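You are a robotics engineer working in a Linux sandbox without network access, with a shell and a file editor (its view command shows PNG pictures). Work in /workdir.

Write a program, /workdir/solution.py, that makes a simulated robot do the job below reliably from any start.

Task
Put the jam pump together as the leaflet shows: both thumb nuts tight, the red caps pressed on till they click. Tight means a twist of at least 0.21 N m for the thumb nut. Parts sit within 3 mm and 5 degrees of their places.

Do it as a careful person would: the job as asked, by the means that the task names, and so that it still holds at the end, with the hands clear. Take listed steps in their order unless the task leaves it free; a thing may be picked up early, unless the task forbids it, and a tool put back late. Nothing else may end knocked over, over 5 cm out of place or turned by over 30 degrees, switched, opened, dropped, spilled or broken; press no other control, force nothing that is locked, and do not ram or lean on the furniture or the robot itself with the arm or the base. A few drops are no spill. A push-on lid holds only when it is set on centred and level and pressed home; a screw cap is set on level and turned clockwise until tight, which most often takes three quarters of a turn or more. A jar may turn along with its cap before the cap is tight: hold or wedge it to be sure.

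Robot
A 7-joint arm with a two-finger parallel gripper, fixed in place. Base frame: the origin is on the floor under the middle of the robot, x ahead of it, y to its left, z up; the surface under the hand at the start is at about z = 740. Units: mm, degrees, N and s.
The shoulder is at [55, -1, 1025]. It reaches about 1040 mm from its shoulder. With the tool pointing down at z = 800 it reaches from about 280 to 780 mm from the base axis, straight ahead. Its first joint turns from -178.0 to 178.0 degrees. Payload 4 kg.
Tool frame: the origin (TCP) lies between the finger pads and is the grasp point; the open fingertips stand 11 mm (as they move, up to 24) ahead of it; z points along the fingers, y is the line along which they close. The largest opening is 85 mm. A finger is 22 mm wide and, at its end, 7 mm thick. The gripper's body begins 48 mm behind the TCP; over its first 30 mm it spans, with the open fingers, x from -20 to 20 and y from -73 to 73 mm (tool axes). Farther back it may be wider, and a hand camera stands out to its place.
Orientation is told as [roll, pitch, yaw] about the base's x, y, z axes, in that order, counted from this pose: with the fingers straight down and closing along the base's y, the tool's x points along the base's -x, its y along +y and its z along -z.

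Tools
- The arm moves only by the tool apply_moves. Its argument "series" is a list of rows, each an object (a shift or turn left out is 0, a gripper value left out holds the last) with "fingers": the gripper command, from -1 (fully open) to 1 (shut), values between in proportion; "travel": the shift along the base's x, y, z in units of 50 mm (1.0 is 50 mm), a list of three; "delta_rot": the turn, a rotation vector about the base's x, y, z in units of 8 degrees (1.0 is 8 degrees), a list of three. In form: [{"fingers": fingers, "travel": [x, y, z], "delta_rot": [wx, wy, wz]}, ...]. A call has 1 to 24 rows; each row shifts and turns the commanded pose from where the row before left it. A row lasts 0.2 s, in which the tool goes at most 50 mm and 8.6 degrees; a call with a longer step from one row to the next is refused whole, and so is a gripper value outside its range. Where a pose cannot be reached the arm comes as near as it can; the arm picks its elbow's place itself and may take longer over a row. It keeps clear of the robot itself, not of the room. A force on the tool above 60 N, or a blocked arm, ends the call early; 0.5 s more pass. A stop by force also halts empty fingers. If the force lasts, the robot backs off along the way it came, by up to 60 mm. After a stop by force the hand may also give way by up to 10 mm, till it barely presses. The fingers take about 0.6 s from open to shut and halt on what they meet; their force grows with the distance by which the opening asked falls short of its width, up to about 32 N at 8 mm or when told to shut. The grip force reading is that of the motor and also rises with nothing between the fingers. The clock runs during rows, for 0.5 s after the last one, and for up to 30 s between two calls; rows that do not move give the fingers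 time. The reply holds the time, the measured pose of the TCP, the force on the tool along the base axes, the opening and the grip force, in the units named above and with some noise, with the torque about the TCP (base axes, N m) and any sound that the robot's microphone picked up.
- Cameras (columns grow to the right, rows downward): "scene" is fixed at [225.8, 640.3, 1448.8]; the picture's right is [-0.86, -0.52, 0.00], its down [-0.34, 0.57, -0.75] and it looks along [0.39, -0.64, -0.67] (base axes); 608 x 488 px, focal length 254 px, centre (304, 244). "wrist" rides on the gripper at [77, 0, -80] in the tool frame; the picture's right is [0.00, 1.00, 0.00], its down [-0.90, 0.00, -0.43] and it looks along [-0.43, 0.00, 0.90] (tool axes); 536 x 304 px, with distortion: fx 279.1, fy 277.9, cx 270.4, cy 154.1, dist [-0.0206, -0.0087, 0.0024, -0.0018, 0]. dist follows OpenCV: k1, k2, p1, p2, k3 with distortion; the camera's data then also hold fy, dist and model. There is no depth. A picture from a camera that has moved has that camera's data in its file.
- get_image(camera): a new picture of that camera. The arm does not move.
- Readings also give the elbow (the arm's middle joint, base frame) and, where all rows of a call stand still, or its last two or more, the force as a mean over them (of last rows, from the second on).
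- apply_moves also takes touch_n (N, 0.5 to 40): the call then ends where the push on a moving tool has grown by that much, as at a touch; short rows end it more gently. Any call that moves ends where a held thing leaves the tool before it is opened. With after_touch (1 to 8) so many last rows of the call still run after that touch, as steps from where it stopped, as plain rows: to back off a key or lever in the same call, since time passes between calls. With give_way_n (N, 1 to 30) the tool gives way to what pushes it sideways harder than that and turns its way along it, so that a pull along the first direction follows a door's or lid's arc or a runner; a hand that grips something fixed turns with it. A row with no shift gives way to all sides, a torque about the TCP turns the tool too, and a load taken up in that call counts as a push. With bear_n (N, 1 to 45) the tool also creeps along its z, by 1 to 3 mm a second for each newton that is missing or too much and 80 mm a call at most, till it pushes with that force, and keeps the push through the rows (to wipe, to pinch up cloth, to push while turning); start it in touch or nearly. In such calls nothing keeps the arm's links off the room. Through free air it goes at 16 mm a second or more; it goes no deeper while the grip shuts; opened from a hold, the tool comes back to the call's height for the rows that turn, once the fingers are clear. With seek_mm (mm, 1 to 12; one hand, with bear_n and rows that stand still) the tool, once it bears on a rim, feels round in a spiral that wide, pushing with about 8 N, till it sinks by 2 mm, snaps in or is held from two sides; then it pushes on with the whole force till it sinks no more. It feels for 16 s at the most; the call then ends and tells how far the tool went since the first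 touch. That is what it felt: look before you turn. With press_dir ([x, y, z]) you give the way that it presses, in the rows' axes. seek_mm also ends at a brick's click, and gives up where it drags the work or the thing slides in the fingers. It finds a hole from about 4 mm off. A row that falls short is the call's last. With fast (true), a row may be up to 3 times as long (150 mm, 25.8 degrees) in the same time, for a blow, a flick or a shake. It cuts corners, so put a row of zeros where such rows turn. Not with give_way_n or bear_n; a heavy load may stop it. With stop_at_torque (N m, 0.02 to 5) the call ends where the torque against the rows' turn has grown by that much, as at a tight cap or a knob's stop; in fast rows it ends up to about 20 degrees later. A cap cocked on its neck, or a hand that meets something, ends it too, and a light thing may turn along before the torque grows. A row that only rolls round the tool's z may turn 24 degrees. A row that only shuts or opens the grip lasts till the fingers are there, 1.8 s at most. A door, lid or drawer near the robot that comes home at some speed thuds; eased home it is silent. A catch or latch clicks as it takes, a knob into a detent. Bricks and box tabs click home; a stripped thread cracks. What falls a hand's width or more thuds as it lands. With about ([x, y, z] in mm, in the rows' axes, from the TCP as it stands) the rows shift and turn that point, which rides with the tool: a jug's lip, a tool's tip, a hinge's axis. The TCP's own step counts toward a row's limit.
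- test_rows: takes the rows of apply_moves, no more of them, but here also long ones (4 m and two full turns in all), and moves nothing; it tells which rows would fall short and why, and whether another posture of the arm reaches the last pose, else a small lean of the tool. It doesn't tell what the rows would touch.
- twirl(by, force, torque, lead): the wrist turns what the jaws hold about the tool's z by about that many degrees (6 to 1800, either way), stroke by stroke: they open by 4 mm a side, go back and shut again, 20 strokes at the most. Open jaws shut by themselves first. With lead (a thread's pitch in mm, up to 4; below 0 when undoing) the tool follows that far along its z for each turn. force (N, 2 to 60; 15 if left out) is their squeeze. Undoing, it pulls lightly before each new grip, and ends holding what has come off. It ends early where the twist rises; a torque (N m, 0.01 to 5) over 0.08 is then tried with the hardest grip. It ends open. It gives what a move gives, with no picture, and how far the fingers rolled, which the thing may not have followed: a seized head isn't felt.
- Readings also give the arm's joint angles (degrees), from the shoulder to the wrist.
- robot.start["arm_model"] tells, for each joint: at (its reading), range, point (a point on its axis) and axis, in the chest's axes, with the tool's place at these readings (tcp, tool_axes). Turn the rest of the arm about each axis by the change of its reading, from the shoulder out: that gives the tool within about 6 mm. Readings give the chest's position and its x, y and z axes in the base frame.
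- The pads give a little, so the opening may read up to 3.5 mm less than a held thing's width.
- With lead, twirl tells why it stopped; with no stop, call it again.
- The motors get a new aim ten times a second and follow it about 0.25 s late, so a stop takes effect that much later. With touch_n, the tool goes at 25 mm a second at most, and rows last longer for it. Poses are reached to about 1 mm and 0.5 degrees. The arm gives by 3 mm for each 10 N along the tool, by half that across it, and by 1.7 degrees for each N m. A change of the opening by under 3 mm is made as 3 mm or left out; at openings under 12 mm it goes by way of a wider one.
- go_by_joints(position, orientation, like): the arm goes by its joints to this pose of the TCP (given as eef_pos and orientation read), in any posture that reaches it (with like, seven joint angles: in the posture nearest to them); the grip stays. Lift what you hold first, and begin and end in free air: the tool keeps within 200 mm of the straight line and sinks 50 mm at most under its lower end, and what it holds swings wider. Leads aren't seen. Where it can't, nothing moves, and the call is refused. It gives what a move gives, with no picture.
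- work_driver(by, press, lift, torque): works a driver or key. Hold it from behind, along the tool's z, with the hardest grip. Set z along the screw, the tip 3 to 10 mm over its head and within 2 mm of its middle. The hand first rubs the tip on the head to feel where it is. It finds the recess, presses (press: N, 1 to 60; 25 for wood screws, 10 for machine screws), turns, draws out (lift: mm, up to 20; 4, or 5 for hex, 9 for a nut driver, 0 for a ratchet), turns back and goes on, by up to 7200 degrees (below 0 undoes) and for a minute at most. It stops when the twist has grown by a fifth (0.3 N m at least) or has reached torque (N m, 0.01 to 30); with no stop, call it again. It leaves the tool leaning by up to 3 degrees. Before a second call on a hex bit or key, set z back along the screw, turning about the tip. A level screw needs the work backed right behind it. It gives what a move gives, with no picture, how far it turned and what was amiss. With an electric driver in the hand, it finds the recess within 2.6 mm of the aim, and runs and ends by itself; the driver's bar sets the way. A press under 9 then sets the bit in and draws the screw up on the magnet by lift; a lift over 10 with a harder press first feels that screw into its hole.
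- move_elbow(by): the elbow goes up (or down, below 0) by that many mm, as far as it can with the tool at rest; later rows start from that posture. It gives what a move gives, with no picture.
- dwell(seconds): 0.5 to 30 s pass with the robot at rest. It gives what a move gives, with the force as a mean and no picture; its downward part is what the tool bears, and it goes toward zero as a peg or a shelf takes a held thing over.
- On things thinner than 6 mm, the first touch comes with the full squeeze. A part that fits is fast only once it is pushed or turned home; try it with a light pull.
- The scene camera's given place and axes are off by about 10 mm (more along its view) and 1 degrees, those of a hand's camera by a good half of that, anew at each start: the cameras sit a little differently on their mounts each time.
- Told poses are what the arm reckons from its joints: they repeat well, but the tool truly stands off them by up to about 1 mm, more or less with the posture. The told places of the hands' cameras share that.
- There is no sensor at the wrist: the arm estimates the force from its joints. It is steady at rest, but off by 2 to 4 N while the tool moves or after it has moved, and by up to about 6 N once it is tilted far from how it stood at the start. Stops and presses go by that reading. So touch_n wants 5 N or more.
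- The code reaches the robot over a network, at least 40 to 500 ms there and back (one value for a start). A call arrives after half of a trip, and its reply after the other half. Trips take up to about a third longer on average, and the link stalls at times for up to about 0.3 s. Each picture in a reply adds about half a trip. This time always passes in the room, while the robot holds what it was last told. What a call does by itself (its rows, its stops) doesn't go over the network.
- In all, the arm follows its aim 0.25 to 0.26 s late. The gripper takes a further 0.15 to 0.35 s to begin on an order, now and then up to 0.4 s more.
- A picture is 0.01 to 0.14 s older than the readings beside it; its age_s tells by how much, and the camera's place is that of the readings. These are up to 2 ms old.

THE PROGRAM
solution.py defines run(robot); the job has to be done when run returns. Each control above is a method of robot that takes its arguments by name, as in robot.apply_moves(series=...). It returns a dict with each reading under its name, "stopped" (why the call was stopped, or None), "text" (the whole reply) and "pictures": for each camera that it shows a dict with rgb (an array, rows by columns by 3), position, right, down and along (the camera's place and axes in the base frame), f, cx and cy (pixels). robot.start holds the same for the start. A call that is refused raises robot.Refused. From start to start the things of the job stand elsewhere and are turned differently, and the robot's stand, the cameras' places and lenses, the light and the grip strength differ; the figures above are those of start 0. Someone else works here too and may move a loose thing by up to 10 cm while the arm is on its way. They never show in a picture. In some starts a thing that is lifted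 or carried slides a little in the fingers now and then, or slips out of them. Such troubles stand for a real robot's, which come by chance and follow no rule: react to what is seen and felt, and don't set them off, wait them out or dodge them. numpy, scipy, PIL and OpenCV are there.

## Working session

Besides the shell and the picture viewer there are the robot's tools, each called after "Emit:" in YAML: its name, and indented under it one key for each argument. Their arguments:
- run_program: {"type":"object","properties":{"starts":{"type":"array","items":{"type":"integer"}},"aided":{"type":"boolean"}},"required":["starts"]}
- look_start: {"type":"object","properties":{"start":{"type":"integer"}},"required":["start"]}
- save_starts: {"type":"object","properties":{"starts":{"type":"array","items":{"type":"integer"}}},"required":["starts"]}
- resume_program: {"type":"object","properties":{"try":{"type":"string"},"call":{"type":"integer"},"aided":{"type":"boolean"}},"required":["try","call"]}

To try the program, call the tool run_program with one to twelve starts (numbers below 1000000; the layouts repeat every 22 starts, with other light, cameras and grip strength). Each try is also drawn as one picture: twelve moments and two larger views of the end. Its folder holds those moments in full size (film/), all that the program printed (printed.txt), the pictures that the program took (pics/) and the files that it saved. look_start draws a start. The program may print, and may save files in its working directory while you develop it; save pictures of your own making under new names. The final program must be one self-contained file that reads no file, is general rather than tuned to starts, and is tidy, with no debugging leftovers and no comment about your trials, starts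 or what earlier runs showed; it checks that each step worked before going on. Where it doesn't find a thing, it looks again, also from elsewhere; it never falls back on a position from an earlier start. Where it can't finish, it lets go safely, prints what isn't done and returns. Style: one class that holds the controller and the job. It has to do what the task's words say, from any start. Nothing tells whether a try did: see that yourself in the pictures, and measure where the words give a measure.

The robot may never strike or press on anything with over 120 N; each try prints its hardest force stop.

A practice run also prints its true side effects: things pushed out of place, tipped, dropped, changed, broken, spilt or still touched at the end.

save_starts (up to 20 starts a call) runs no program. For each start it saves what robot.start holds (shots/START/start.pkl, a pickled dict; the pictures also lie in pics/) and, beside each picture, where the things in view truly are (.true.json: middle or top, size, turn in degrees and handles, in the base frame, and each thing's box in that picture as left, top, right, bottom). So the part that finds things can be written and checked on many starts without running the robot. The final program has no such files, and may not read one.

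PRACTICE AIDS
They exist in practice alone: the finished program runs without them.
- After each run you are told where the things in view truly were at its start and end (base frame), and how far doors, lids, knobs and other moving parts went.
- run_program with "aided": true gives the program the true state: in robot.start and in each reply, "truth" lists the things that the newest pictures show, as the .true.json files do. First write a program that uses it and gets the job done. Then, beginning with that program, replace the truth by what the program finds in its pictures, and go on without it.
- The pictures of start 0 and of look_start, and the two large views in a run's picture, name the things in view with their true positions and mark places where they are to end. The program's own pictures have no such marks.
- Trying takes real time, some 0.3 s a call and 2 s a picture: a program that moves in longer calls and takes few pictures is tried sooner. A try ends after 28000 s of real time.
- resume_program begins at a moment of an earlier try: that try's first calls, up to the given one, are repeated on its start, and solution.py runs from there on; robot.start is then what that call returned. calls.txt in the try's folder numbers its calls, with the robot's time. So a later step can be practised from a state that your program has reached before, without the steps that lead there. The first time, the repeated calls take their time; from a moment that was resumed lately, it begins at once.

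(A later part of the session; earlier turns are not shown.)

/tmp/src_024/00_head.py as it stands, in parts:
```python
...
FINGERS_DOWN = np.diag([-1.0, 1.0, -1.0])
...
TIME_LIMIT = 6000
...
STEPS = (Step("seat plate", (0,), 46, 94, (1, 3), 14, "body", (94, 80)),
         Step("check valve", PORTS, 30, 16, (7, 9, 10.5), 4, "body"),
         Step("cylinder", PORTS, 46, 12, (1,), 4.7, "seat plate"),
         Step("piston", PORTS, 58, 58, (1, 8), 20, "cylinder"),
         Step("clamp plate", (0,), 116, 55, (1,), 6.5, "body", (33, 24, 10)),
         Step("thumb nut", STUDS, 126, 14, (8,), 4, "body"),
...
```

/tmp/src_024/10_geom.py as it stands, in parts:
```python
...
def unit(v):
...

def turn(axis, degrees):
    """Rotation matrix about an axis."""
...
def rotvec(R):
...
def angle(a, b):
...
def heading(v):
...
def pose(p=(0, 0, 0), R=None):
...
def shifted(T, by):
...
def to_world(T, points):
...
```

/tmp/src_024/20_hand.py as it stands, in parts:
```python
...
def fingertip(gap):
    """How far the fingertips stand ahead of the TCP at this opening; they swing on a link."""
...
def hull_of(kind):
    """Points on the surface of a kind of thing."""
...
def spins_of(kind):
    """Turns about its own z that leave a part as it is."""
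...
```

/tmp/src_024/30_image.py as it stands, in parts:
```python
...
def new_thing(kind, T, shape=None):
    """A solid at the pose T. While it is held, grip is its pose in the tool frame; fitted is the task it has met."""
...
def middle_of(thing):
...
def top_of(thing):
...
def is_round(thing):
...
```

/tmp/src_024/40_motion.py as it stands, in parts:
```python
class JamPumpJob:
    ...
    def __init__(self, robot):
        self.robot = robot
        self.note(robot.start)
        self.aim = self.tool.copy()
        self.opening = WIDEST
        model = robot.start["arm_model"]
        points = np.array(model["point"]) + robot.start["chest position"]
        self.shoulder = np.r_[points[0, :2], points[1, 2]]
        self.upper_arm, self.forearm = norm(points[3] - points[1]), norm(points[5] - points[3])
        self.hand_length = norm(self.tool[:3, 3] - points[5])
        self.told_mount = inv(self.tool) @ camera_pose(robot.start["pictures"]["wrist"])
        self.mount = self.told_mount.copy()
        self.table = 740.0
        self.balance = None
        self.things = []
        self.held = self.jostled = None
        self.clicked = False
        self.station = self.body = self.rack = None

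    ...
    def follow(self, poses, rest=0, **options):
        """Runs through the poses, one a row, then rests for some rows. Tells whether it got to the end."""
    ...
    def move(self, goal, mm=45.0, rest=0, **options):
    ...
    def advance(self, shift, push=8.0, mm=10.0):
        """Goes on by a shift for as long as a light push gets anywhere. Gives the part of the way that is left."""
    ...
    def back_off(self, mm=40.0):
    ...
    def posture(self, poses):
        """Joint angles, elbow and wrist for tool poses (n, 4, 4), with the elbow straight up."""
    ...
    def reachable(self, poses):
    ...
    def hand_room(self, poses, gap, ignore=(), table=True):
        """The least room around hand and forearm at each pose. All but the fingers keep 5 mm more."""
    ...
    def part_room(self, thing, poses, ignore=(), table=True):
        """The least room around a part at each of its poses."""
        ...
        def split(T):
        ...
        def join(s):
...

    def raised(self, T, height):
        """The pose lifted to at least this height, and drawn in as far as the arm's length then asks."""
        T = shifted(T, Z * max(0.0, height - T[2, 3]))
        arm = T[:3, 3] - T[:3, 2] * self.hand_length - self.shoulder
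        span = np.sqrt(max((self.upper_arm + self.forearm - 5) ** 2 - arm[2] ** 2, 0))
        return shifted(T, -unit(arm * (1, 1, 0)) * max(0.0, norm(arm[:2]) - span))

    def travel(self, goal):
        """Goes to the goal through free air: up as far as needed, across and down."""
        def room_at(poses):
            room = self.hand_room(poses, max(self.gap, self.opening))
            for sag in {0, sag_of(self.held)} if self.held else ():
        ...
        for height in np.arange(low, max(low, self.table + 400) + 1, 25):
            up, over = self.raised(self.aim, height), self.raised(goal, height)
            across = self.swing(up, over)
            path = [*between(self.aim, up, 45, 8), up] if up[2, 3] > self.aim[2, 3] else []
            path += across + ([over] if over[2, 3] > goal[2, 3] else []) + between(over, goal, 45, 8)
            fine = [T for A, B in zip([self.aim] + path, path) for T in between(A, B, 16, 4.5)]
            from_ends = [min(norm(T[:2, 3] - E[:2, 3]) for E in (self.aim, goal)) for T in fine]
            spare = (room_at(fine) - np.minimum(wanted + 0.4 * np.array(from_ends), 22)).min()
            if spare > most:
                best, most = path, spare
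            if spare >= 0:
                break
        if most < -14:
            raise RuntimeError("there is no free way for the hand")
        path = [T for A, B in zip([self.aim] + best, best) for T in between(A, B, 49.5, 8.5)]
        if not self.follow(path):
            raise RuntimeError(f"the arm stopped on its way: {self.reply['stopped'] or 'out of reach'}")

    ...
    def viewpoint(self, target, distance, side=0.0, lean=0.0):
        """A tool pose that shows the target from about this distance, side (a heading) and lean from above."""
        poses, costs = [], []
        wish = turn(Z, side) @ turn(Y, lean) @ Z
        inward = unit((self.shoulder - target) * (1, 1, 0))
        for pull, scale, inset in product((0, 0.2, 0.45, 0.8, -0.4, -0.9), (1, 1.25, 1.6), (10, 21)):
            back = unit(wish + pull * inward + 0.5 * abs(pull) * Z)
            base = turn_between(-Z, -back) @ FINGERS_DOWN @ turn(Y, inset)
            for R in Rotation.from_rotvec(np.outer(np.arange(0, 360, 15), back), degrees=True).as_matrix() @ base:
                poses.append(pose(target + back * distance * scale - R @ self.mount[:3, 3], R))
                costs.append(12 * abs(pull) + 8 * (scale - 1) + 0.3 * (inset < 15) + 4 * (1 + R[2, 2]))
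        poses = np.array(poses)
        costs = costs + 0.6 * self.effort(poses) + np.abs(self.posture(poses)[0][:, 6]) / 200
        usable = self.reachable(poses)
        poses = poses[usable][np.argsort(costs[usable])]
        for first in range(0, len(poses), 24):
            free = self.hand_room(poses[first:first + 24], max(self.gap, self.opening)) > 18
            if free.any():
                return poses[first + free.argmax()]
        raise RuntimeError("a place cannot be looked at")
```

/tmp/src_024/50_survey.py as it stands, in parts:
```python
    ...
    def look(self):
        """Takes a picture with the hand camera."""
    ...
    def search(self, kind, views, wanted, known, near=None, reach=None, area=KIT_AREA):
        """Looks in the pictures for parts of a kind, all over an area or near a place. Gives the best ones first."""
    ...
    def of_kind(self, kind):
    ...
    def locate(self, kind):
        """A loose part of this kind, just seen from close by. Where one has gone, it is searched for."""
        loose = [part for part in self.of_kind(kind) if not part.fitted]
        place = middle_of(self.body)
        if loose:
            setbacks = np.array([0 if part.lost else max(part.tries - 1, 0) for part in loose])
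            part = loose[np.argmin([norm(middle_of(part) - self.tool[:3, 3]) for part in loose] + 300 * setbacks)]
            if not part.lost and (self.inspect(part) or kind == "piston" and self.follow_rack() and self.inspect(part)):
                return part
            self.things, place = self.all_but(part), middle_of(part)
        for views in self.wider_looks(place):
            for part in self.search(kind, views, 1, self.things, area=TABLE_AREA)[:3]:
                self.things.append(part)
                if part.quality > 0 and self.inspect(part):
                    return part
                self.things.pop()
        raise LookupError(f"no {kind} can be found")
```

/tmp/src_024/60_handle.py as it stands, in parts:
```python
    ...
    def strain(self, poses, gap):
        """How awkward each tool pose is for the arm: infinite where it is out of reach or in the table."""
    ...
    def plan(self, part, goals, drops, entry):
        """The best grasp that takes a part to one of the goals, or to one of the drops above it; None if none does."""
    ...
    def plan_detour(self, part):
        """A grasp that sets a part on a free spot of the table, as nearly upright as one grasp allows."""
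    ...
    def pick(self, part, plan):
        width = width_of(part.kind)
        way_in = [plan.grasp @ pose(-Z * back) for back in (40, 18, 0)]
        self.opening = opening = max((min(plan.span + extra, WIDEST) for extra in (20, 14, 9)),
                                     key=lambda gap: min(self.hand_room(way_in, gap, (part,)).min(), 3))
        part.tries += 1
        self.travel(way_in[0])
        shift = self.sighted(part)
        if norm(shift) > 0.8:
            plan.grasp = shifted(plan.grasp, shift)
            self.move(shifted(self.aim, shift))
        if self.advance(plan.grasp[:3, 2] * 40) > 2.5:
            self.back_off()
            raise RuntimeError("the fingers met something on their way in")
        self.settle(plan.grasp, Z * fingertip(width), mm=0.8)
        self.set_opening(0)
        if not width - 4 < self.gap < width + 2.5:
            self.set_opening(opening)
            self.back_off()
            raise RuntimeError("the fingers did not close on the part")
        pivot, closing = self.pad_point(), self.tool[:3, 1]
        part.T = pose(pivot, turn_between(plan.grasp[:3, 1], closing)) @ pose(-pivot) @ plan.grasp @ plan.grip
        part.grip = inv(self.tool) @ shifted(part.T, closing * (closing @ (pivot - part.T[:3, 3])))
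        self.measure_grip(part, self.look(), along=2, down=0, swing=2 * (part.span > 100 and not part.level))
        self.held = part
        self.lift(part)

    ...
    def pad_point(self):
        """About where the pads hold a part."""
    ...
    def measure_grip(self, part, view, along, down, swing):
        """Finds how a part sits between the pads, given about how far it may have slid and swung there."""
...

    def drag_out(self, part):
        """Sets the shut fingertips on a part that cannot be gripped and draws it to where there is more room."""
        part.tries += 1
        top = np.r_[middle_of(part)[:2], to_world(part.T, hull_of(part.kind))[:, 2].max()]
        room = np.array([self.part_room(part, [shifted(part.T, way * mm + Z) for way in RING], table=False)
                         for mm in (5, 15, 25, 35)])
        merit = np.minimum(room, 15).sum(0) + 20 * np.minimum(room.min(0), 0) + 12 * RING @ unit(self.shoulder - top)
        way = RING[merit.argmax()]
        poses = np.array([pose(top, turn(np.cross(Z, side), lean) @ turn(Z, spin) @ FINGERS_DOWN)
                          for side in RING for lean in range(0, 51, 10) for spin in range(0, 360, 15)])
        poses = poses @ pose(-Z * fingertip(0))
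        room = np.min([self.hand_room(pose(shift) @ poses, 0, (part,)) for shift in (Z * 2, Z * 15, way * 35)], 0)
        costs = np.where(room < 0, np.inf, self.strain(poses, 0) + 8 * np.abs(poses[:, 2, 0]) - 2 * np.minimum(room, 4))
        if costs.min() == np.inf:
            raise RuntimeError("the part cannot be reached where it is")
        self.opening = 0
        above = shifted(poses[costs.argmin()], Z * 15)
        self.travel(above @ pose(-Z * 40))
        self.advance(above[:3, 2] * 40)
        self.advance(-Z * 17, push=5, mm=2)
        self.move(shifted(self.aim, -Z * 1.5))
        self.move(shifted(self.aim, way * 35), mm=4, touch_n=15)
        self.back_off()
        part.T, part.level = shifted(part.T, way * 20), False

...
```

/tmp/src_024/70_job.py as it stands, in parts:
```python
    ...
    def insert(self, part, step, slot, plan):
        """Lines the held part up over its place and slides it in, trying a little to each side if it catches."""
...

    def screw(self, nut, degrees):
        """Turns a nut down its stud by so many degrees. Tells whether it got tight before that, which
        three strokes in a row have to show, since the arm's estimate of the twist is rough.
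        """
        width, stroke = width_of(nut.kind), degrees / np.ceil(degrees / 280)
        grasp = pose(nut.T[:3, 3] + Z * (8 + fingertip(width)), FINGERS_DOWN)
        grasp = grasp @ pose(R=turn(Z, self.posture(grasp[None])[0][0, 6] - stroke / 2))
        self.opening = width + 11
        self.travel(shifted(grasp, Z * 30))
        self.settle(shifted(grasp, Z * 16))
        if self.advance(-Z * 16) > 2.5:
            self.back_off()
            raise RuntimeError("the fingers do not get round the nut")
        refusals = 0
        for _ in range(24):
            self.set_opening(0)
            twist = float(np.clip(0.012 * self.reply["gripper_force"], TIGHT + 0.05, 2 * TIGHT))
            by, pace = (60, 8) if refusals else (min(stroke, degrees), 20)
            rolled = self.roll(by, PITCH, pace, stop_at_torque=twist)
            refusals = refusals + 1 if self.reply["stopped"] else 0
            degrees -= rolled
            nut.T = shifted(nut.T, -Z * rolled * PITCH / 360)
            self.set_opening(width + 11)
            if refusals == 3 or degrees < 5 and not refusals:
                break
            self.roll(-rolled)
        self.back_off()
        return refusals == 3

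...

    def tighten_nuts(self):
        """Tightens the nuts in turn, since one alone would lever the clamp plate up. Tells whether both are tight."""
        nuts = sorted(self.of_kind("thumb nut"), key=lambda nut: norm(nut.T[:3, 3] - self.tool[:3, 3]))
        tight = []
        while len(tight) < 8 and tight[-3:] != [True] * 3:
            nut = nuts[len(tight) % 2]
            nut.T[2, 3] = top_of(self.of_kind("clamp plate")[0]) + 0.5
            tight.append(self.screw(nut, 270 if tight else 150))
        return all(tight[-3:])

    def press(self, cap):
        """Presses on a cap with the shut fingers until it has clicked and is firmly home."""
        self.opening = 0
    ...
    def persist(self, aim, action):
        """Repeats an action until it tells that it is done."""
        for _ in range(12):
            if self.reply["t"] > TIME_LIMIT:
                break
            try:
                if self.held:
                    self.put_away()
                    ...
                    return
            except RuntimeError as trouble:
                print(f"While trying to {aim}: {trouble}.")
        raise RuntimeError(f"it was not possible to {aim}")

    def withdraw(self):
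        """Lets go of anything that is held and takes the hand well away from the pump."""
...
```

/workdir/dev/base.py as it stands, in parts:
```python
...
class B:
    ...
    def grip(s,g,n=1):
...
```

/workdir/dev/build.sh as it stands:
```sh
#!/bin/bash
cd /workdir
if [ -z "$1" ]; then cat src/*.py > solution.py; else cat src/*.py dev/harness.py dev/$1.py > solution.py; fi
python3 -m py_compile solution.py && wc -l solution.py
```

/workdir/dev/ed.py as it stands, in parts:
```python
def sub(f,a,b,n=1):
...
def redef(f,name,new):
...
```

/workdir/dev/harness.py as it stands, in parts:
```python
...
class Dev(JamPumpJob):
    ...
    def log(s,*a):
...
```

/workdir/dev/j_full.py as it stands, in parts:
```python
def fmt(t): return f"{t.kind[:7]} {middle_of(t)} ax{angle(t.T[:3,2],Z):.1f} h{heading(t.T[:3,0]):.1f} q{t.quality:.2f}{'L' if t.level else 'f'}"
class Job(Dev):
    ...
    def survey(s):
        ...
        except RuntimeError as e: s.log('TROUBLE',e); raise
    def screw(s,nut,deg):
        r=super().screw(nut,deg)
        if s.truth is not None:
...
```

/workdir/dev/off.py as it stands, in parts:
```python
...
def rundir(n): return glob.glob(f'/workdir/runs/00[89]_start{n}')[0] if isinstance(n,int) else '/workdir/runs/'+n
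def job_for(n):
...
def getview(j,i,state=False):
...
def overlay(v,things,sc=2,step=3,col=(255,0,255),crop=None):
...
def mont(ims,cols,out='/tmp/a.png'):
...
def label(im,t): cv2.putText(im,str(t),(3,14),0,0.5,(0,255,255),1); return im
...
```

View /tmp/a.png

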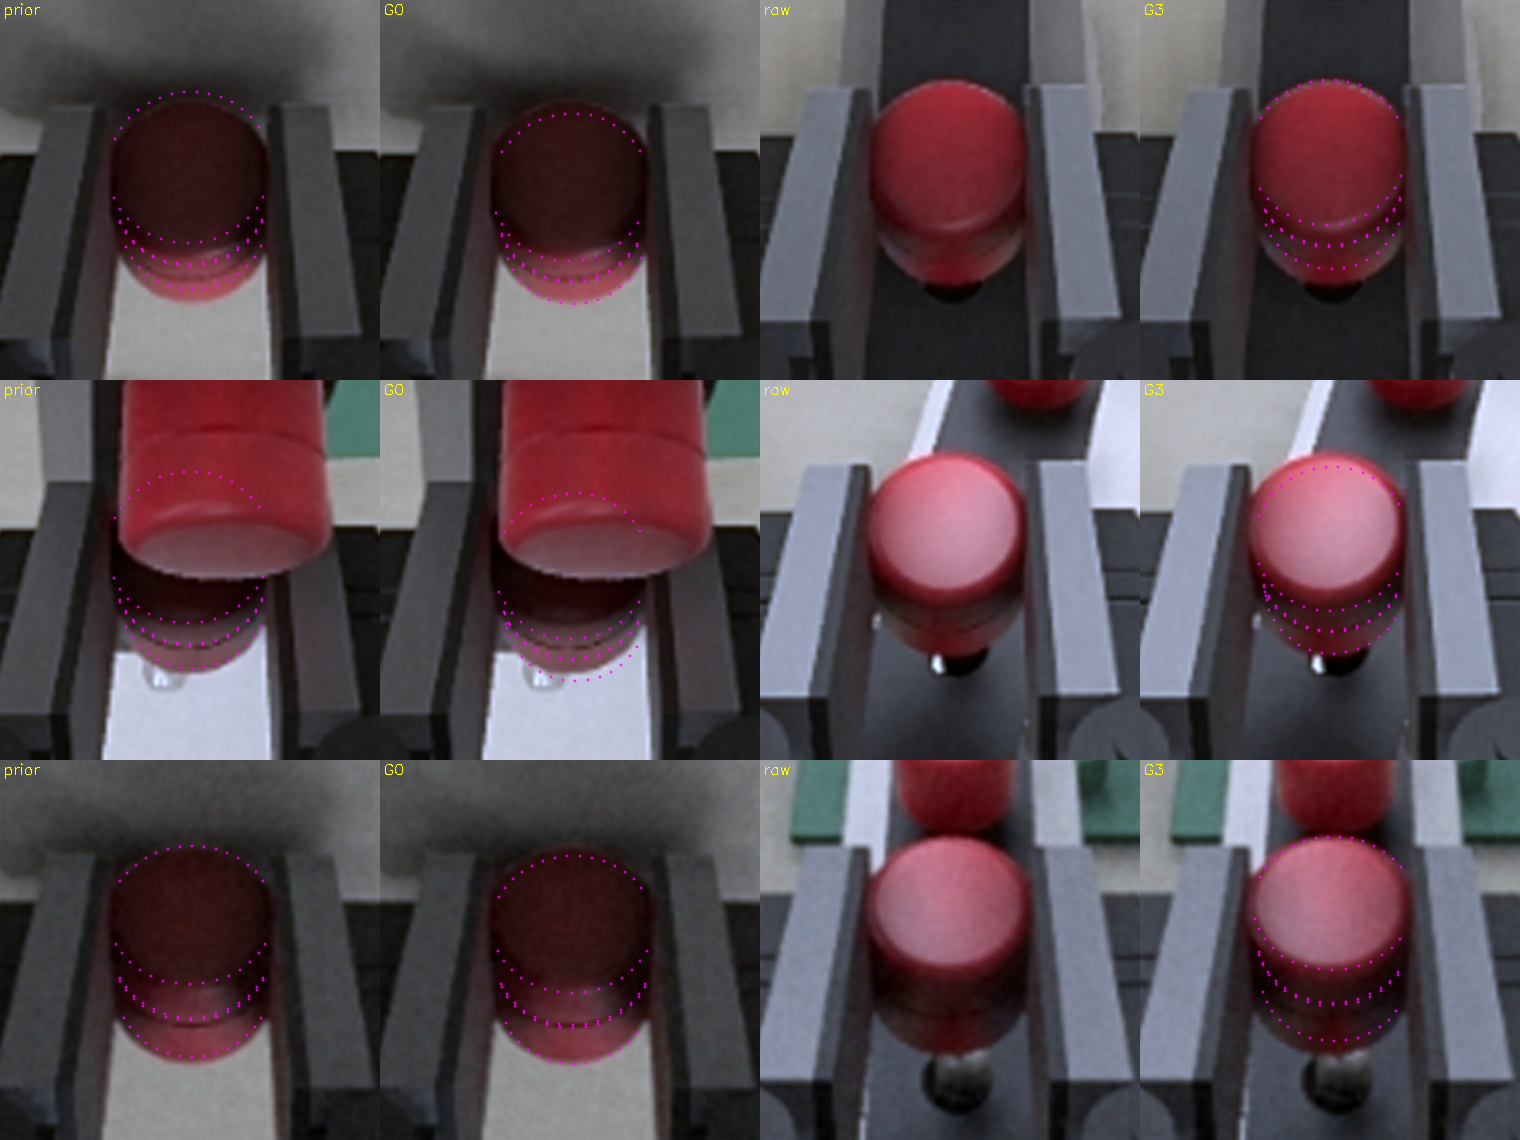

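```bash
cd /workdir && grep -n -A28 "^def freedom" src/30_image.py | head -50; cat > /tmp/t4.py <<'EOF'
exec(open('/workdir/dev/off.py').read())
ims=[]
for run in ('022_start106','022_start107','025_start128','025_start129','026_start150','026_start151'):
  L=[l for l in open(rundir(run)+'/log.txt') if ']   ' not in l]
  for k,l in enumerate(L):
    m=re.search(r'PLAN rod cap .*pitch (\S+) drop 2',l)
    if not m or abs(float(m[1]))<50: continue
    i=[int(re.search(r'p(\d+)\]',x)[1])-1 for x in L[k:k+5] if 'GRIP 0' in x][0]
    out=[]
    for along in (2,0.5,0.25):
        j=job_for(run); v=getview(j,i,True)
        cap=min(j.of_kind('rod cap'),key=lambda c:norm(middle_of(c)-j.pad_point())); g=cap.grip.copy()
        j.measure_grip(cap,v,along=along,down=0,swing=0); a=(inv(g)@cap.grip)[:3,3]
        v=getview(j,i+1,True)
        j.measure_grip(cap,v,along=.5,down=2.5,swing=0); b=(inv(g)@cap.grip)[:3,3]
        out.append(f'ax {a[2]:.1f} -> ax {b[2]:.1f} lat {norm(b[:2]):.1f}')
        if along==.5: ims.append(label(overlay(v,[cap],4,crop=(middle_of(cap),300)),run[-3:]))
    print(run,m[1],' | '.join(out))
mont(ims,4)
EOF
python3 /tmp/t4.py
```

```text
214:def freedom(shifts=(), turns=()):
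215-    """Ways in which a fit may move a thing: vectors as long as the likely shift (mm) or turn (degrees)."""
216-    return np.array([np.r_[s, 0, 0, 0] for s in shifts] + [np.r_[0, 0, 0, np.radians(t)] for t in turns]).T
217-
218-
219-ON_LEVEL = freedom((20 * X, 20 * Y), (10 * Z,))
220-FREE = freedom(20 * np.eye(3), 20 * np.eye(3))
221-
222-
223-def fit(thing, views, others, ways, reaches=(4, 2.5, 1.5, 1.5), pivot=None):
224-    """Moves a thing, in the given ways about a pivot, until its edges lie on those in the pictures."""
225-    frame = pose(middle_of(thing) if pivot is None else pivot)
226-    start, amounts = inv(frame) @ thing.T, np.zeros(ways.shape[1])
227-    for reach in reaches:
228-        centre = frame[:3, 3] + (ways @ amounts)[:3]
229-        stiffness, pull = np.eye(len(amounts)), -amounts
230-        for view in views:
231-            points, offsets, weights, gains = match_edges(view, thing, others, reach)
232-            J = np.c_[gains, np.cross(points - centre, gains)] @ ways
233-            stiffness, pull = stiffness + J.T @ (J * weights[:, None]), pull + J.T @ (weights * offsets)
234-        amounts = amounts + np.linalg.solve(stiffness, pull)
235-        thing.T = nudged(frame, ways @ amounts) @ start
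236-
237-
238-def evidence(view, kind, known, table):
239-    """What a picture says about where a thing of this kind may be, once the known things are taken out."""
240-    rays, depth, owner = render(view, [*known, *view.fingers], table)
241-    eye = view.T[:3, 3]
242-    explained = np.isin(owner, [len(known)] + [i for i, t in enumerate(known) if t.kind in (kind, *OFF_LIMITS)])
022_start106 70 ax -2.2 -> ax -2.0 lat 0.2 | ax -1.6 -> ax -1.8 lat 0.2 | ax -1.0 -> ax -1.7 lat 0.1
022_start107 90 ax -0.6 -> ax -1.3 lat 1.5 | ax -0.5 -> ax -2.2 lat 0.5 | ax -0.0 -> ax -2.2 lat 0.5
022_start107 70 ax -2.5 -> ax -2.3 lat 0.5 | ax -2.0 -> ax -1.7 lat 0.1 | ax -1.0 -> ax -1.7 lat 0.1
025_start128 70 ax -2.1 -> ax -2.6 lat 2.3 | ax -0.1 -> ax -0.1 lat 0.1 | ax -0.0 -> ax -0.1 lat 0.1
025_start129 50 ax -3.4 -> ax -4.2 lat 0.8 | ax -0.0 -> ax -0.3 lat 0.5 | ax -0.0 -> ax -0.3 lat 0.6
026_start150 60 ax -5.3 -> ax -5.2 lat 1.9 | ax -1.5 -> ax -2.6 lat 0.9 | ax 0.0 -> ax -1.7 lat 0.4
026_start150 60 ax -7.0 -> ax -7.5 lat 2.0 | ax -0.0 -> ax -1.8 lat 0.2 | ax -0.0 -> ax -1.7 lat 0.2
026_start151 70 ax -3.0 -> ax -2.7 lat 1.0 | ax -1.5 -> ax -1.5 lat 0.5 | ax -1.0 -> ax -1.5 lat 0.1
```

View /tmp/a.png

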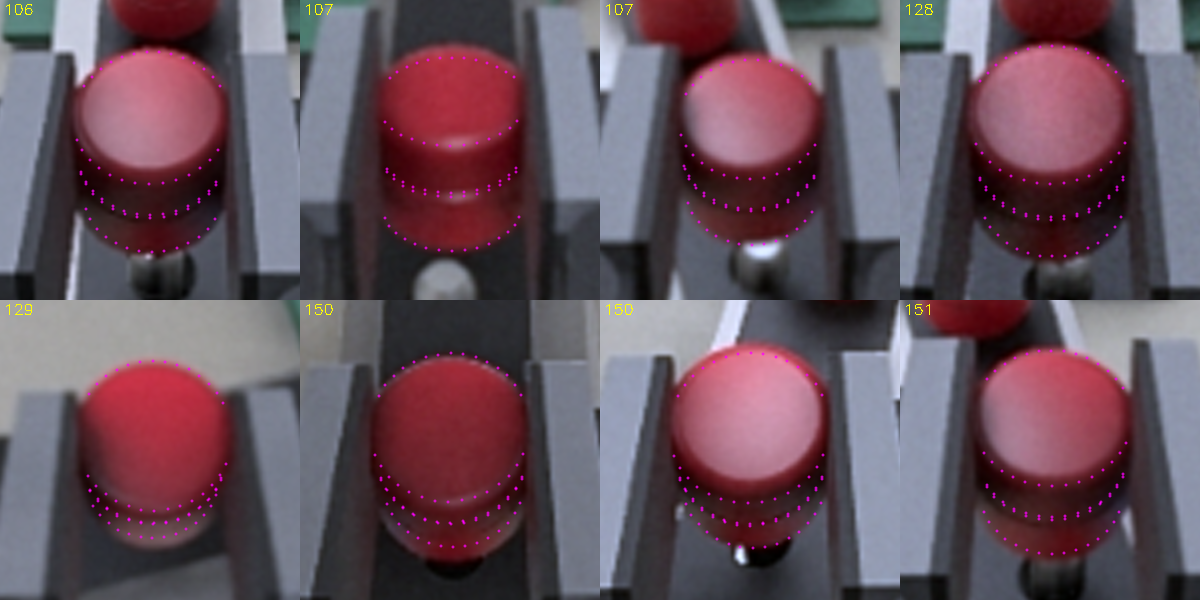

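```bash
cd /workdir && grep -n -A8 "^def new_thing" src/30_image.py && cat > /tmp/e.py <<'EOF'
import sys; sys.path.insert(0,'/workdir/dev')
from ed import *
redef('40_motion.py','raised','''
    def raised(self, T, height):
        """The pose lifted to at least this height, and drawn in or righted as far as arm and wrist then ask."""
        T = shifted(T, Z * max(0.0, height - T[2, 3]))
        across = np.cross(T[:3, 3] - self.shoulder, Z)
        righted = np.array([pose(T[:3, 3], turn(across, degrees) @ T[:3, :3]) for degrees in range(0, 61, 3)])
        T = righted[(self.posture(righted)[0][:, 5] < 115).argmax()]
        arm = T[:3, 3] - T[:3, 2] * self.hand_length - self.shoulder
        span = np.sqrt(max((self.upper_arm + self.forearm - 5) ** 2 - arm[2] ** 2, 0))
        return shifted(T, -unit(arm * (1, 1, 0)) * max(0.0, norm(arm[:2]) - span))
''')
sub('40_motion.py','if spare > most:','if spare > min(most + 0.5, 0):')
sub('40_motion.py','            if spare >= 0:\n','            if spare > 0:\n')
sub('40_motion.py','        self.clicked = False\n','        self.clicked, self.setbacks = False, 0\n')
sub('40_motion.py','''        """A tool pose that shows the target from about this distance, side (a heading) and lean from above."""
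''','''        """A tool pose that shows the target from about this distance, side (a heading) and lean from above.
        After several setbacks in a row the choice is varied.
        """
''')
sub('40_motion.py','''        usable = self.reachable(poses)
        poses = poses[usable]''','''        costs += np.random.default_rng(self.setbacks).random(len(costs)) * np.clip(3 * self.setbacks - 6, 0, 12)
        usable = self.reachable(poses)
        poses = poses[usable]''')
sub('70_job.py','''        for _ in range(12):
            if self.reply["t"] > TIME_LIMIT:
                break
''','''        self.setbacks = 0
        for _ in range(16):
            if self.reply["t"] > TIME_LIMIT:
                break
''')
sub('70_job.py','''                print(f"While trying to {aim}: {trouble}.")
''','''                self.setbacks += 1
                print(f"While trying to {aim}: {trouble}.")
''')
sub('50_survey.py','setbacks = np.array([0 if','retries = np.array([0 if')
sub('50_survey.py','300 * setbacks','300 * retries')
sub('60_handle.py','''        self.measure_grip(part, self.look(), along=2, down=0, swing=2 * (part.span > 100 and not part.level))
''','''        end_on = part.kind == "rod cap" and abs(part.T[2, 2]) < 0.5
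        swing = 2 * (part.span > 100 and not part.level)
        self.measure_grip(part, self.look(), along=0.25 if end_on else 2, down=0, swing=swing)
''')
redef('60_handle.py','drag_out','''
    def drags(self, part):
        """Ways to draw a part over the table, the best first: where to press on it, and its motion step by step.
        They lead to more room and toward the robot; a plate or bar may be swung by one end to point that way.
        """
        def merit(drag):
            poses = drag[1][1::3] @ part.T
            room = self.part_room(part, pose(Z) @ poses, table=False)
            gain = inward @ (poses[-1] - part.T)[:3, 3] / 3 + 50 * abs(inward @ poses[-1][:3, 0])
            return np.minimum(room, 15).sum() + 20 * min(room.min(), 0) + gain

        top = np.r_[middle_of(part)[:2], to_world(part.T, hull_of(part.kind))[:, 2].max()]
        inward, shares = unit((self.shoulder - top) * (1, 1, 0)), np.arange(1, 12) / 11
        drags = [(top, [pose(way * 35 * k) for k in shares]) for way in RING]
        for end, degrees in () if is_round(part) else product((1, -1), (30, -30)):
            arm = part.T[:3, 0] * (end, end, 0) * (part.span / 2 - 12)
            drags.append((top + arm, [pose(top - arm, turn(Z, degrees * k)) @ pose(arm - top) for k in shares]))
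        return sorted(drags, key=merit, reverse=True)

    def drag_out(self, part):
        """Sets the shut fingertips on a part that cannot be gripped and draws it to where it can be."""
        part.tries += 1
        leans = np.array([pose(R=turn(np.cross(Z, side), lean) @ turn(Z, spin) @ FINGERS_DOWN)
                          for side in RING for lean in range(0, 61, 10) for spin in range(0, 360, 15)])
        for spot, motion in self.drags(part)[:5]:
            poses = pose(spot) @ leans @ pose(-Z * fingertip(0))
            room = np.min([self.hand_room(T @ poses, 0, (part,)) for T in (pose(Z * 2), pose(Z * 15), motion[-1])], 0)
            costs = (self.strain(poses, 0) + self.strain(motion[-1] @ poses, 0)) / 2 + 8 * np.abs(poses[:, 2, 0])
            costs = np.where(room < 0, np.inf, costs - 2 * np.minimum(room, 4))
            if costs.min() < np.inf:
                break
        else:
            raise RuntimeError("the part cannot be reached where it is")
        self.opening = 0
        above = shifted(poses[costs.argmin()], Z * 15)
        self.travel(above @ pose(-Z * 40))
        self.advance(above[:3, 2] * 40)
        self.advance(-Z * 17, push=5, mm=2)
        self.move(shifted(self.aim, -Z * 1.5))
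        self.follow(motion @ self.aim, touch_n=15)
        self.back_off()
        part.T, part.level = motion[6] @ part.T, False
''')
sub('70_job.py','''    def screw(self, nut, degrees):
        """Turns a nut down its stud by so many degrees. Tells whether it got tight before that, which
        three strokes in a row have to show, since the arm's estimate of the twist is rough.
''','''    def screw(self, nut, degrees, traction=0.012):
        """Turns a nut down its stud by so many degrees. Tells whether it got tight before that, which
        three strokes in a row have to show, since the arm's estimate of the twist is rough.
        Traction is the twist that the pads are trusted to pass on for each newton of grip.
''')
sub('70_job.py','np.clip(0.012 * self.reply','np.clip(traction * self.reply')
redef('70_job.py','tighten_nuts','''
    def tighten_nuts(self):
        """Tightens the nuts in turn, since one alone would lever the clamp plate up. Tells whether both are tight."""
        nuts = sorted(self.of_kind("thumb nut"), key=lambda nut: norm(nut.T[:3, 3] - self.tool[:3, 3]))
        tight = []
        for i, nut in enumerate(nuts * 8):
            nut.T[2, 3] = top_of(self.of_kind("clamp plate")[0]) + 0.5
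            tight.append(self.screw(nut, 270 if tight else 150, traction=0.012 - 0.0007 * max(i - 5, 0)))
            if all(tight[-2:]) and sum(tight) >= 3:
                return True
        return False
''')
sub('/workdir/dev/j_full.py','''def screw(s,nut,deg):
        r=super().screw(nut,deg)''','''def screw(s,nut,deg,**k):
        r=super().screw(nut,deg,**k)''')
EOF
python3 /tmp/e.py; awk 'length>120{print FILENAME": "FNR}' src/*.py; for d in runs/02[56]_*; do echo -n "${d: -3} "; grep -E "SCREW (150|270) " $d/log.txt | awk '{printf "%s",substr($6,1,1)}'; echo; done | paste -sd' '
```

```text
5:def new_thing(kind, T, shape=None):
6-    """A solid at the pose T. While it is held, grip is its pose in the tool frame; fitted is the task it has met."""
7-    shape = shape or SHAPES[kind]
8-    height = max(p.z1 for p in shape)
9-    return SimpleNamespace(kind=kind, T=T, shape=shape, height=height, radius=bounding_radius(shape),
10-                           span=np.hypot(height, 2 * max(p.hx for p in shape)), quality=0.0, level=True,
11-                           fitted=None, lost=False, tries=0, grip=None)
12-
13-
122 FFTTT 123 FFTTT 124 FFFTTT 125 FFTTT 126 FFTTT 127 FFTTT 128 FFFTTT 129 FFTFTTT 130 FFTTT 131 FFTTFTTT 135 FFTTT 142 FFTTT 134 FFTTT 136 FFTTT 137 FFTTFTTT 138 FFFTTFTTTFTFTFTFTTFTFTFFTTFFFTFTFFTTT 139 FFTFFFFFTFFFTTT 140 FFFFTTFTTTT 141 FFTTFTTT 143 FFTTT 150 FFTTT 151 FFTTT 154 FFTTT 155 FFTTT
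```

```bash
cd /workdir && python3 /tmp/t1.py | tail -13; cat > /tmp/t5.py <<'EOF'
exec(open('/workdir/dev/off.py').read())
rng=np.random.default_rng(int(sys.argv[1])); t0=time.time()
runs=[d.split('/')[-1] for d in sorted(glob.glob('/workdir/runs/02[56]_*'))]
tot=0
while time.time()-t0<float(sys.argv[2]):
    run=rng.choice(runs); j=job_for(run); kind='yoke bar'; step=STEPS[6]
    n=int(re.search(r'p(\d+)\] ATTEMPT '+kind,open(j.dir+'/log.txt').read())[1]); getview(j,n,True); j.held=None
    j.body=j.of_kind('body')[0]
    if not j.of_kind(kind): continue
    part=j.of_kind(kind)[0]; T0=part.T.copy(); R0=norm((T0[:3,3]-j.shoulder)[:2])
    for name in ('travel','advance','move','back_off'): setattr(j,name,lambda *a,**k:None)
    moved=[]; j.follow=lambda poses,**k: moved.append(poses[-1]@inv(j.aim))
    for _ in range(12 if R0>740 else 3):
        part.tries=0
        part.T=pose(np.r_[T0[:2,3],j.table]+turn(Z,rng.uniform(0,360))@X*rng.uniform(30,100),turn(Z,heading(T0[:3,0])+rng.uniform(-30,30)))
        if j.part_room(part,[part.T],table=False)[0]<0.5: continue
        tot+=1; slot=j.body.T@pose((0,0,step.z)); hist=[]
        for k in range(8):
            arm=middle_of(part)-j.shoulder
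            hist.append(f"r{norm(arm[:2]):.0f} a{min(angle(arm*(1,1,0),part.T[:3,0]),angle(-arm*(1,1,0),part.T[:3,0])):.0f} g{j.part_room(part,[part.T],table=False)[0]:.0f}")
            if j.plan(part,slot@spins_of(kind),step.drops,step.entry) or j.plan_detour(part): hist.append('OK'); break
            T=part.T.copy()
            try: j.drag_out(part)
            except RuntimeError: hist.append('NODRAG'); break
            part.T=moved[-1]@T
        if len(hist)>2 or hist[-1]!='OK': print(run[-3:],' > '.join(hist),flush=True)
print('total',tot)
EOF
export OMP_NUM_THREADS=1 OPENBLAS_NUM_THREADS=1; python3 /tmp/t5.py 1 70 >/tmp/o0 2>&1 & python3 /tmp/t5.py 2 70 > /tmp/o1 2>&1; wait; cat /tmp/o0 /tmp/o1
```

```text
830 -8.602913351610873 102.0 1.0
855 3.337650959859225 105.0 1.0
880 4.682620009212599 109.0 1.0
905 18.544072630314027 113.0 1.0
930 29.90229732587479 110.0 1.0
955 50.826697854668566 115.0 0.95
980 60.0 113.0 1.0
1005 60.0 111.0 1.0
1030 60.0 110.0 1.0
1055 60.0 109.0 1.0
1080 60.0 109.0 1.0
1105 60.0 109.0 1.0
1130 60.0 109.0 1.0
151 r914 a78 g27 > r890 a47 g60 > OK
140 r947 a42 g19 > r935 a10 g25 > OK
129 r882 a56 g15 > r864 a24 g30 > OK
129 r919 a89 g37 > r893 a61 g49 > OK
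125 r852 a63 g1 > r861 a66 g24 > OK
151 r917 a88 g10 > r891 a62 g55 > OK
129 r861 a66 g9 > r840 a35 g43 > OK
155 r895 a75 g5 > r918 a46 g12 > r915 a48 g29 > OK
155 r970 a87 g31 > r944 a57 g31 > r926 a25 g29 > OK
155 r928 a81 g30 > r904 a50 g27 > OK
155 r973 a50 g51 > r957 a19 g43 > OK
131 r760 a85 g3 > r786 a55 g21 > OK
151 r909 a82 g16 > r884 a52 g20 > OK
125 r848 a73 g16 > r871 a44 g36 > OK
155 r921 a88 g35 > r895 a62 g23 > r915 a33 g25 > OK
151 r816 a73 g2 > r784 a74 g28 > OK
151 r836 a80 g5 > r812 a49 g60 > OK
total 290
155 r951 a44 g32 > r916 a44 g15 > OK
155 r976 a44 g55 > r963 a12 g57 > OK
155 r889 a82 g1 > r916 a69 g42 > OK
129 r929 a60 g12 > r910 a29 g44 > OK
129 r880 a88 g20 > r906 a58 g28 > r924 a30 g24 > OK
129 r911 a83 g16 > r886 a52 g20 > OK
151 r903 a62 g9 > r884 a30 g39 > OK
125 r838 a77 g2 > r862 a48 g23 > OK
131 r759 a87 g3 > r785 a57 g22 > OK
151 r830 a85 g10 > r805 a55 g60 > OK
155 r944 a49 g40 > r929 a17 g22 > OK
155 r946 a82 g51 > r922 a51 g12 > OK
155 r916 a75 g20 > r940 a46 g16 > OK
151 r925 a51 g19 > r909 a20 g31 > OK
151 r852 a57 g5 > r870 a28 g27 > OK
151 r890 a83 g26 > r863 a67 g21 > OK
151 r881 a87 g21 > r854 a62 g16 > OK
151 r901 a88 g6 > r875 a58 g55 > OK
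129 r845 a83 g1 > r818 a66 g47 > OK
155 r968 a84 g25 > r941 a66 g25 > r920 a35 g28 > OK
155 r937 a88 g52 > r911 a57 g24 > OK
155 r954 a50 g29 > r938 a19 g14 > r908 a20 g20 > OK
155 r954 a84 g60 > r929 a54 g18 > r915 a56 g25 > OK
155 r903 a69 g6 > r923 a70 g33 > r946 a41 g42 > r911 a42 g22 > OK
155 r911 a84 g1 > r938 a66 g35 > r917 a35 g23 > OK
155 r946 a87 g34 > r920 a57 g18 > OK
total 204
```

```bash
cd /workdir && { cat dev/j_full.py; cat <<'EOF'
Full=Job
class Job(Full):
    MAXREAL=600
    def drags(s,p): return [d for d in super().drags(p) if norm(rotvec(d[1][-1][:3,:3]))>5]
    def run(s):
        s.survey()
        for k in range(3):
            try:
                p=s.locate('yoke bar'); print(fmt(p))
                if k<2: print(' want',fmt(new_thing(p.kind,s.drags(p)[0][1][-1]@p.T))); s.drag_out(p)
            except RuntimeError as e: print(e)
        s.withdraw()
EOF
} > dev/j_swing.py && dev/build.sh j_swing
```

```text
1943 solution.py
```

Emit:
run_program:
  starts: [155,151,129,125]

```text
start 155: the program ran to its end; ended at 130 s after 48 calls; force stops 0; side effects: none; picture: runs/027_start155/film.png
truly, at the start (base frame, mm): seat plate middle [676.0, -200.0, 759.0], turned -90.0 degrees; clamp plate middle [764.0, -200.0, 759.0], turned -90.0 degrees; yoke bar middle [799.0, -476.0, 750.0], turned 37.0 degrees; check valve middle [750.0, 94.0, 754.0], turned -101.0 degrees; cylinder middle [454.0, -171.0, 775.0], turned -155.0 degrees; piston middle [662.0, 135.0, 802.0], turned -84.0 degrees; check valve middle [451.0, -46.0, 754.0], turned -102.0 degrees; cylinder middle [758.0, -11.0, 775.0], turned -110.0 degrees; piston middle [668.0, 75.0, 802.0], turned -84.0 degrees; check valve middle [485.0, -232.0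, 754.0], turned 147.0 degrees; cylinder middle [811.0, 72.0, 775.0], turned 76.0 degrees; piston middle [674.0, 16.0, 802.0], turned -84.0 degrees; rod cap middle [438.0, -501.0, 748.0], turned 43.0 degrees; rod cap middle [620.0, -551.0, 748.0], turned -135.0 degrees; rod cap middle [687.0, -338.0, 748.0], turned 0.0 degrees; thumb nut middle [394.0, -357.0, 750.0], turned -18.0 degrees
truly, at the end (base frame, mm): seat plate middle [676.0, -200.0, 759.0], turned -90.0 degrees; clamp plate middle [764.0, -200.0, 759.0], turned -90.0 degrees; yoke bar middle [787.0, -415.0, 750.0], turned -22.0 degrees; cylinder middle [454.0, -171.0, 775.0], turned -155.0 degrees; piston middle [662.0, 135.0, 802.0], turned -84.0 degrees; check valve middle [451.0, -46.0, 754.0], turned -102.0 degrees; cylinder middle [758.0, -11.0, 775.0], turned -110.0 degrees; piston middle [668.0, 75.0, 802.0], turned -84.0 degrees; check valve middle [485.0, -232.0, 754.0], turned 147.0 degrees; cylinder middle [811.0, 72.0, 775.0], turned 76.0 degrees; piston middle [674.0, 16.0, 802.0], turned -84.0 degrees; rod cap middle [438.0, -501.0, 748.0], turned 43.0 degrees; rod cap middle [620.0, -551.0, 748.0], turned -135.0 degrees; rod cap middle [687.0, -338.0, 748.0], turned 0.0 degrees; thumb nut middle [394.0, -357.0, 750.0], turned -18.0 degrees; thumb nut middle [413.0, -422.0, 750.0], turned -29.0 degrees
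yoke ba [ 799.52 -476.74  750.51] ax3.3 h37.1 q0.45f
 want yoke ba [ 789.35 -451.7   750.51] ax3.3 h7.1 q0.00L
yoke ba [ 785.86 -447.59  750.22] ax3.9 h6.6 q0.37f
 want yoke ba [ 789.81 -420.89  750.22] ax3.9 h-23.4 q0.00L
yoke ba [ 787.39 -415.29  749.38] ax3.8 h-22.0 q0.42f
real 193 cpu 49 pics 15 {'go_by_joints': 5, 'apply_moves': 95, 'get_image': 14} 20:27:20

start 151: the program ran to its end; ended at 163 s after 53 calls; force stops 0; side effects: none; picture: runs/027_start151/film.png
truly, at the start (base frame, mm): seat plate middle [407.0, -549.0, 759.0], turned -135.0 degrees; clamp plate middle [469.0, -611.0, 759.0], turned -135.0 degrees; yoke bar middle [99.0, -830.0, 746.0], turned 166.0 degrees; check valve middle [284.0, -303.0, 754.0], turned -14.0 degrees; cylinder middle [588.0, -457.0, 775.0], turned 80.0 degrees; piston middle [622.0, -320.0, 802.0], turned -149.0 degrees; check valve middle [542.0, -238.0, 760.0], turned 44.0 degrees; cylinder middle [631.0, -187.0, 757.0], turned 121.0 degrees; piston middle [570.0, -351.0, 802.0], turned -149.0 degrees; check valve middle [635.0, -408.0, 754.0], turned -119.0 degrees; cylinder middle [715.0, -442.0, 775.0], turned -49.0 degrees; piston middle [519.0, -382.0, 802.0], turned -149.0 degrees; rod cap middle [296.0, -599.0, 749.0], turned 45.0 degrees; rod cap middle [255.0, -487.0, 751.0], turned 87.0 degrees; rod cap middle [67.0, -666.0, 751.0], turned 170.0 degrees; thumb nut middle [88.0, -502.0, 750.0], turned -37.0 degrees
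truly, at the end (base frame, mm): seat plate middle [407.0, -549.0, 759.0], turned -135.0 degrees; yoke bar middle [86.0, -816.0, 746.0], turned 113.0 degrees; check valve middle [284.0, -303.0, 754.0], turned -14.0 degrees; cylinder middle [588.0, -457.0, 775.0], turned 80.0 degrees; piston middle [622.0, -320.0, 802.0], turned -149.0 degrees; check valve middle [542.0, -238.0, 760.0], turned 44.0 degrees; cylinder middle [631.0, -187.0, 757.0], turned 121.0 degrees; piston middle [570.0, -351.0, 802.0], turned -149.0 degrees; check valve middle [635.0, -408.0, 754.0], turned -119.0 degrees; piston middle [519.0, -382.0, 802.0], turned -149.0 degrees; rod cap middle [296.0, -599.0, 749.0], turned 45.0 degrees; rod cap middle [255.0, -487.0, 751.0], turned 87.0 degrees; rod cap middle [67.0, -666.0, 751.0], turned 170.0 degrees; thumb nut middle [88.0, -502.0, 750.0], turned -37.0 degrees; thumb nut middle [191.0, -390.0, 750.0], turned 62.0 degrees; parts board middle [181.0, -713.0, 743.0], turned -139.0 degrees
yoke ba [  98.53 -830.41  745.76] ax0.0 h166.1 q0.51L
 want yoke ba [ 111.63 -806.73  745.76] ax0.0 h136.1 q0.00L
yoke ba [ 113.07 -805.05  745.76] ax0.0 h136.6 q0.47L
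 want yoke ba [  90.02 -819.23  745.76] ax0.0 h106.6 q0.00L
yoke ba [  85.34 -816.37  745.1 ] ax0.7 h112.5 q0.52f
real 244 cpu 64 pics 17 {'go_by_joints': 4, 'apply_moves': 124, 'get_image': 21} 20:27:20

start 129: the program ran to its end; ended at 154 s after 53 calls; force stops 0; side effects: none; picture: runs/027_start129/film.png
truly, at the start (base frame, mm): seat plate middle [407.0, -549.0, 759.0], turned -135.0 degrees; clamp plate middle [469.0, -611.0, 759.0], turned -135.0 degrees; yoke bar middle [99.0, -830.0, 746.0], turned 166.0 degrees; check valve middle [284.0, -303.0, 754.0], turned -14.0 degrees; cylinder middle [588.0, -457.0, 775.0], turned 80.0 degrees; piston middle [622.0, -320.0, 802.0], turned -149.0 degrees; check valve middle [542.0, -238.0, 760.0], turned 44.0 degrees; cylinder middle [631.0, -187.0, 757.0], turned 121.0 degrees; piston middle [570.0, -351.0, 802.0], turned -149.0 degrees; check valve middle [635.0, -408.0, 754.0], turned -119.0 degrees; cylinder middle [715.0, -442.0, 775.0], turned -49.0 degrees; piston middle [519.0, -382.0, 802.0], turned -149.0 degrees; rod cap middle [296.0, -599.0, 749.0], turned 45.0 degrees; rod cap middle [255.0, -487.0, 751.0], turned 87.0 degrees; rod cap middle [67.0, -666.0, 751.0], turned 170.0 degrees; thumb nut middle [88.0, -502.0, 750.0], turned -37.0 degrees
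truly, at the end (base frame, mm): seat plate middle [407.0, -549.0, 759.0], turned -135.0 degrees; clamp plate middle [469.0, -611.0, 759.0], turned -135.0 degrees; yoke bar middle [85.0, -814.0, 746.0], turned 116.0 degrees; check valve middle [284.0, -303.0, 754.0], turned -14.0 degrees; cylinder middle [588.0, -457.0, 775.0], turned 80.0 degrees; piston middle [622.0, -320.0, 802.0], turned -149.0 degrees; check valve middle [542.0, -238.0, 760.0], turned 44.0 degrees; cylinder middle [631.0, -187.0, 757.0], turned 121.0 degrees; piston middle [570.0, -351.0, 802.0], turned -149.0 degrees; check valve middle [635.0, -408.0, 754.0], turned -119.0 degrees; cylinder middle [715.0, -442.0, 775.0], turned -49.0 degrees; piston middle [519.0, -382.0, 802.0], turned -149.0 degrees; rod cap middle [296.0, -599.0, 749.0], turned 45.0 degrees; rod cap middle [255.0, -487.0, 751.0], turned 87.0 degrees; rod cap middle [67.0, -666.0, 751.0], turned 170.0 degrees; thumb nut middle [88.0, -502.0, 750.0], turned -37.0 degrees
yoke ba [  98.22 -830.44  745.56] ax0.0 h165.8 q0.44L
 want yoke ba [ 111.4  -806.81  745.56] ax0.0 h135.8 q0.00L
yoke ba [ 112.78 -803.36  745.56] ax0.0 h137.2 q0.42L
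 want yoke ba [  89.88 -817.78  745.56] ax0.0 h107.2 q0.00L
yoke ba [  84.92 -814.    745.56] ax0.0 h115.5 q0.50L
real 233 cpu 68 pics 17 {'go_by_joints': 3, 'apply_moves': 113, 'get_image': 18} 20:27:20

start 125: the program ran to its end; ended at 140 s after 48 calls; force stops 0; side effects: none; picture: runs/027_start125/film.png
truly, at the start (base frame, mm): seat plate middle [441.0, -513.0, 759.0], turned -139.0 degrees; clamp plate middle [499.0, -579.0, 759.0], turned -139.0 degrees; yoke bar middle [322.0, -732.0, 751.0], turned -169.0 degrees; check valve middle [720.0, -242.0, 754.0], turned 108.0 degrees; cylinder middle [654.0, -200.0, 757.0], turned 136.0 degrees; piston middle [666.0, -312.0, 802.0], turned -134.0 degrees; check valve middle [292.0, -226.0, 754.0], turned -164.0 degrees; cylinder middle [535.0, -352.0, 781.0], turned 45.0 degrees; piston middle [624.0, -355.0, 802.0], turned -134.0 degrees; check valve middle [690.0, -414.0, 754.0], turned -134.0 degrees; cylinder middle [599.0, -127.0, 775.0], turned 91.0 degrees; piston middle [582.0, -398.0, 802.0], turned -134.0 degrees; rod cap middle [346.0, -631.0, 748.0], turned -75.0 degrees; rod cap middle [314.0, -321.0, 748.0], turned -168.0 degrees; thumb nut middle [305.0, -405.0, 750.0], turned -39.0 degrees; thumb nut middle [147.0, -473.0, 750.0], turned -8.0 degrees
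truly, at the end (base frame, mm): seat plate middle [441.0, -513.0, 759.0], turned -139.0 degrees; clamp plate middle [499.0, -579.0, 759.0], turned -139.0 degrees; yoke bar middle [319.0, -727.0, 752.0], turned 158.0 degrees; check valve middle [720.0, -242.0, 754.0], turned 108.0 degrees; cylinder middle [654.0, -200.0, 757.0], turned 136.0 degrees; piston middle [666.0, -312.0, 802.0], turned -134.0 degrees; check valve middle [292.0, -226.0, 754.0], turned -164.0 degrees; cylinder middle [535.0, -352.0, 781.0], turned 45.0 degrees; piston middle [624.0, -355.0, 802.0], turned -134.0 degrees; check valve middle [690.0, -414.0, 754.0], turned -134.0 degrees; cylinder middle [599.0, -127.0, 775.0], turned 91.0 degrees; piston middle [582.0, -398.0, 802.0], turned -134.0 degrees; rod cap middle [79.0, -589.0, 748.0], turned -47.0 degrees; rod cap middle [346.0, -631.0, 748.0], turned -75.0 degrees; thumb nut middle [305.0, -405.0, 750.0], turned -39.0 degrees; thumb nut middle [147.0, -473.0, 750.0], turned -8.0 degrees
yoke ba [ 322.2  -731.8   750.77] ax5.1 h10.8 q0.41f
 want yoke ba [ 324.18 -704.87  750.77] ax5.1 h-19.2 q0.00L
yoke ba [ 318.53 -726.2   751.32] ax4.9 h-21.0 q0.39f
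 want yoke ba [ 334.4  -704.4   751.32] ax4.9 h-51.0 q0.00L
yoke ba [ 318.51 -725.97  751.29] ax5.1 h-22.1 q0.37f
real 210 cpu 59 pics 15 {'go_by_joints': 4, 'apply_moves': 99, 'get_image': 17} 20:27:20
```

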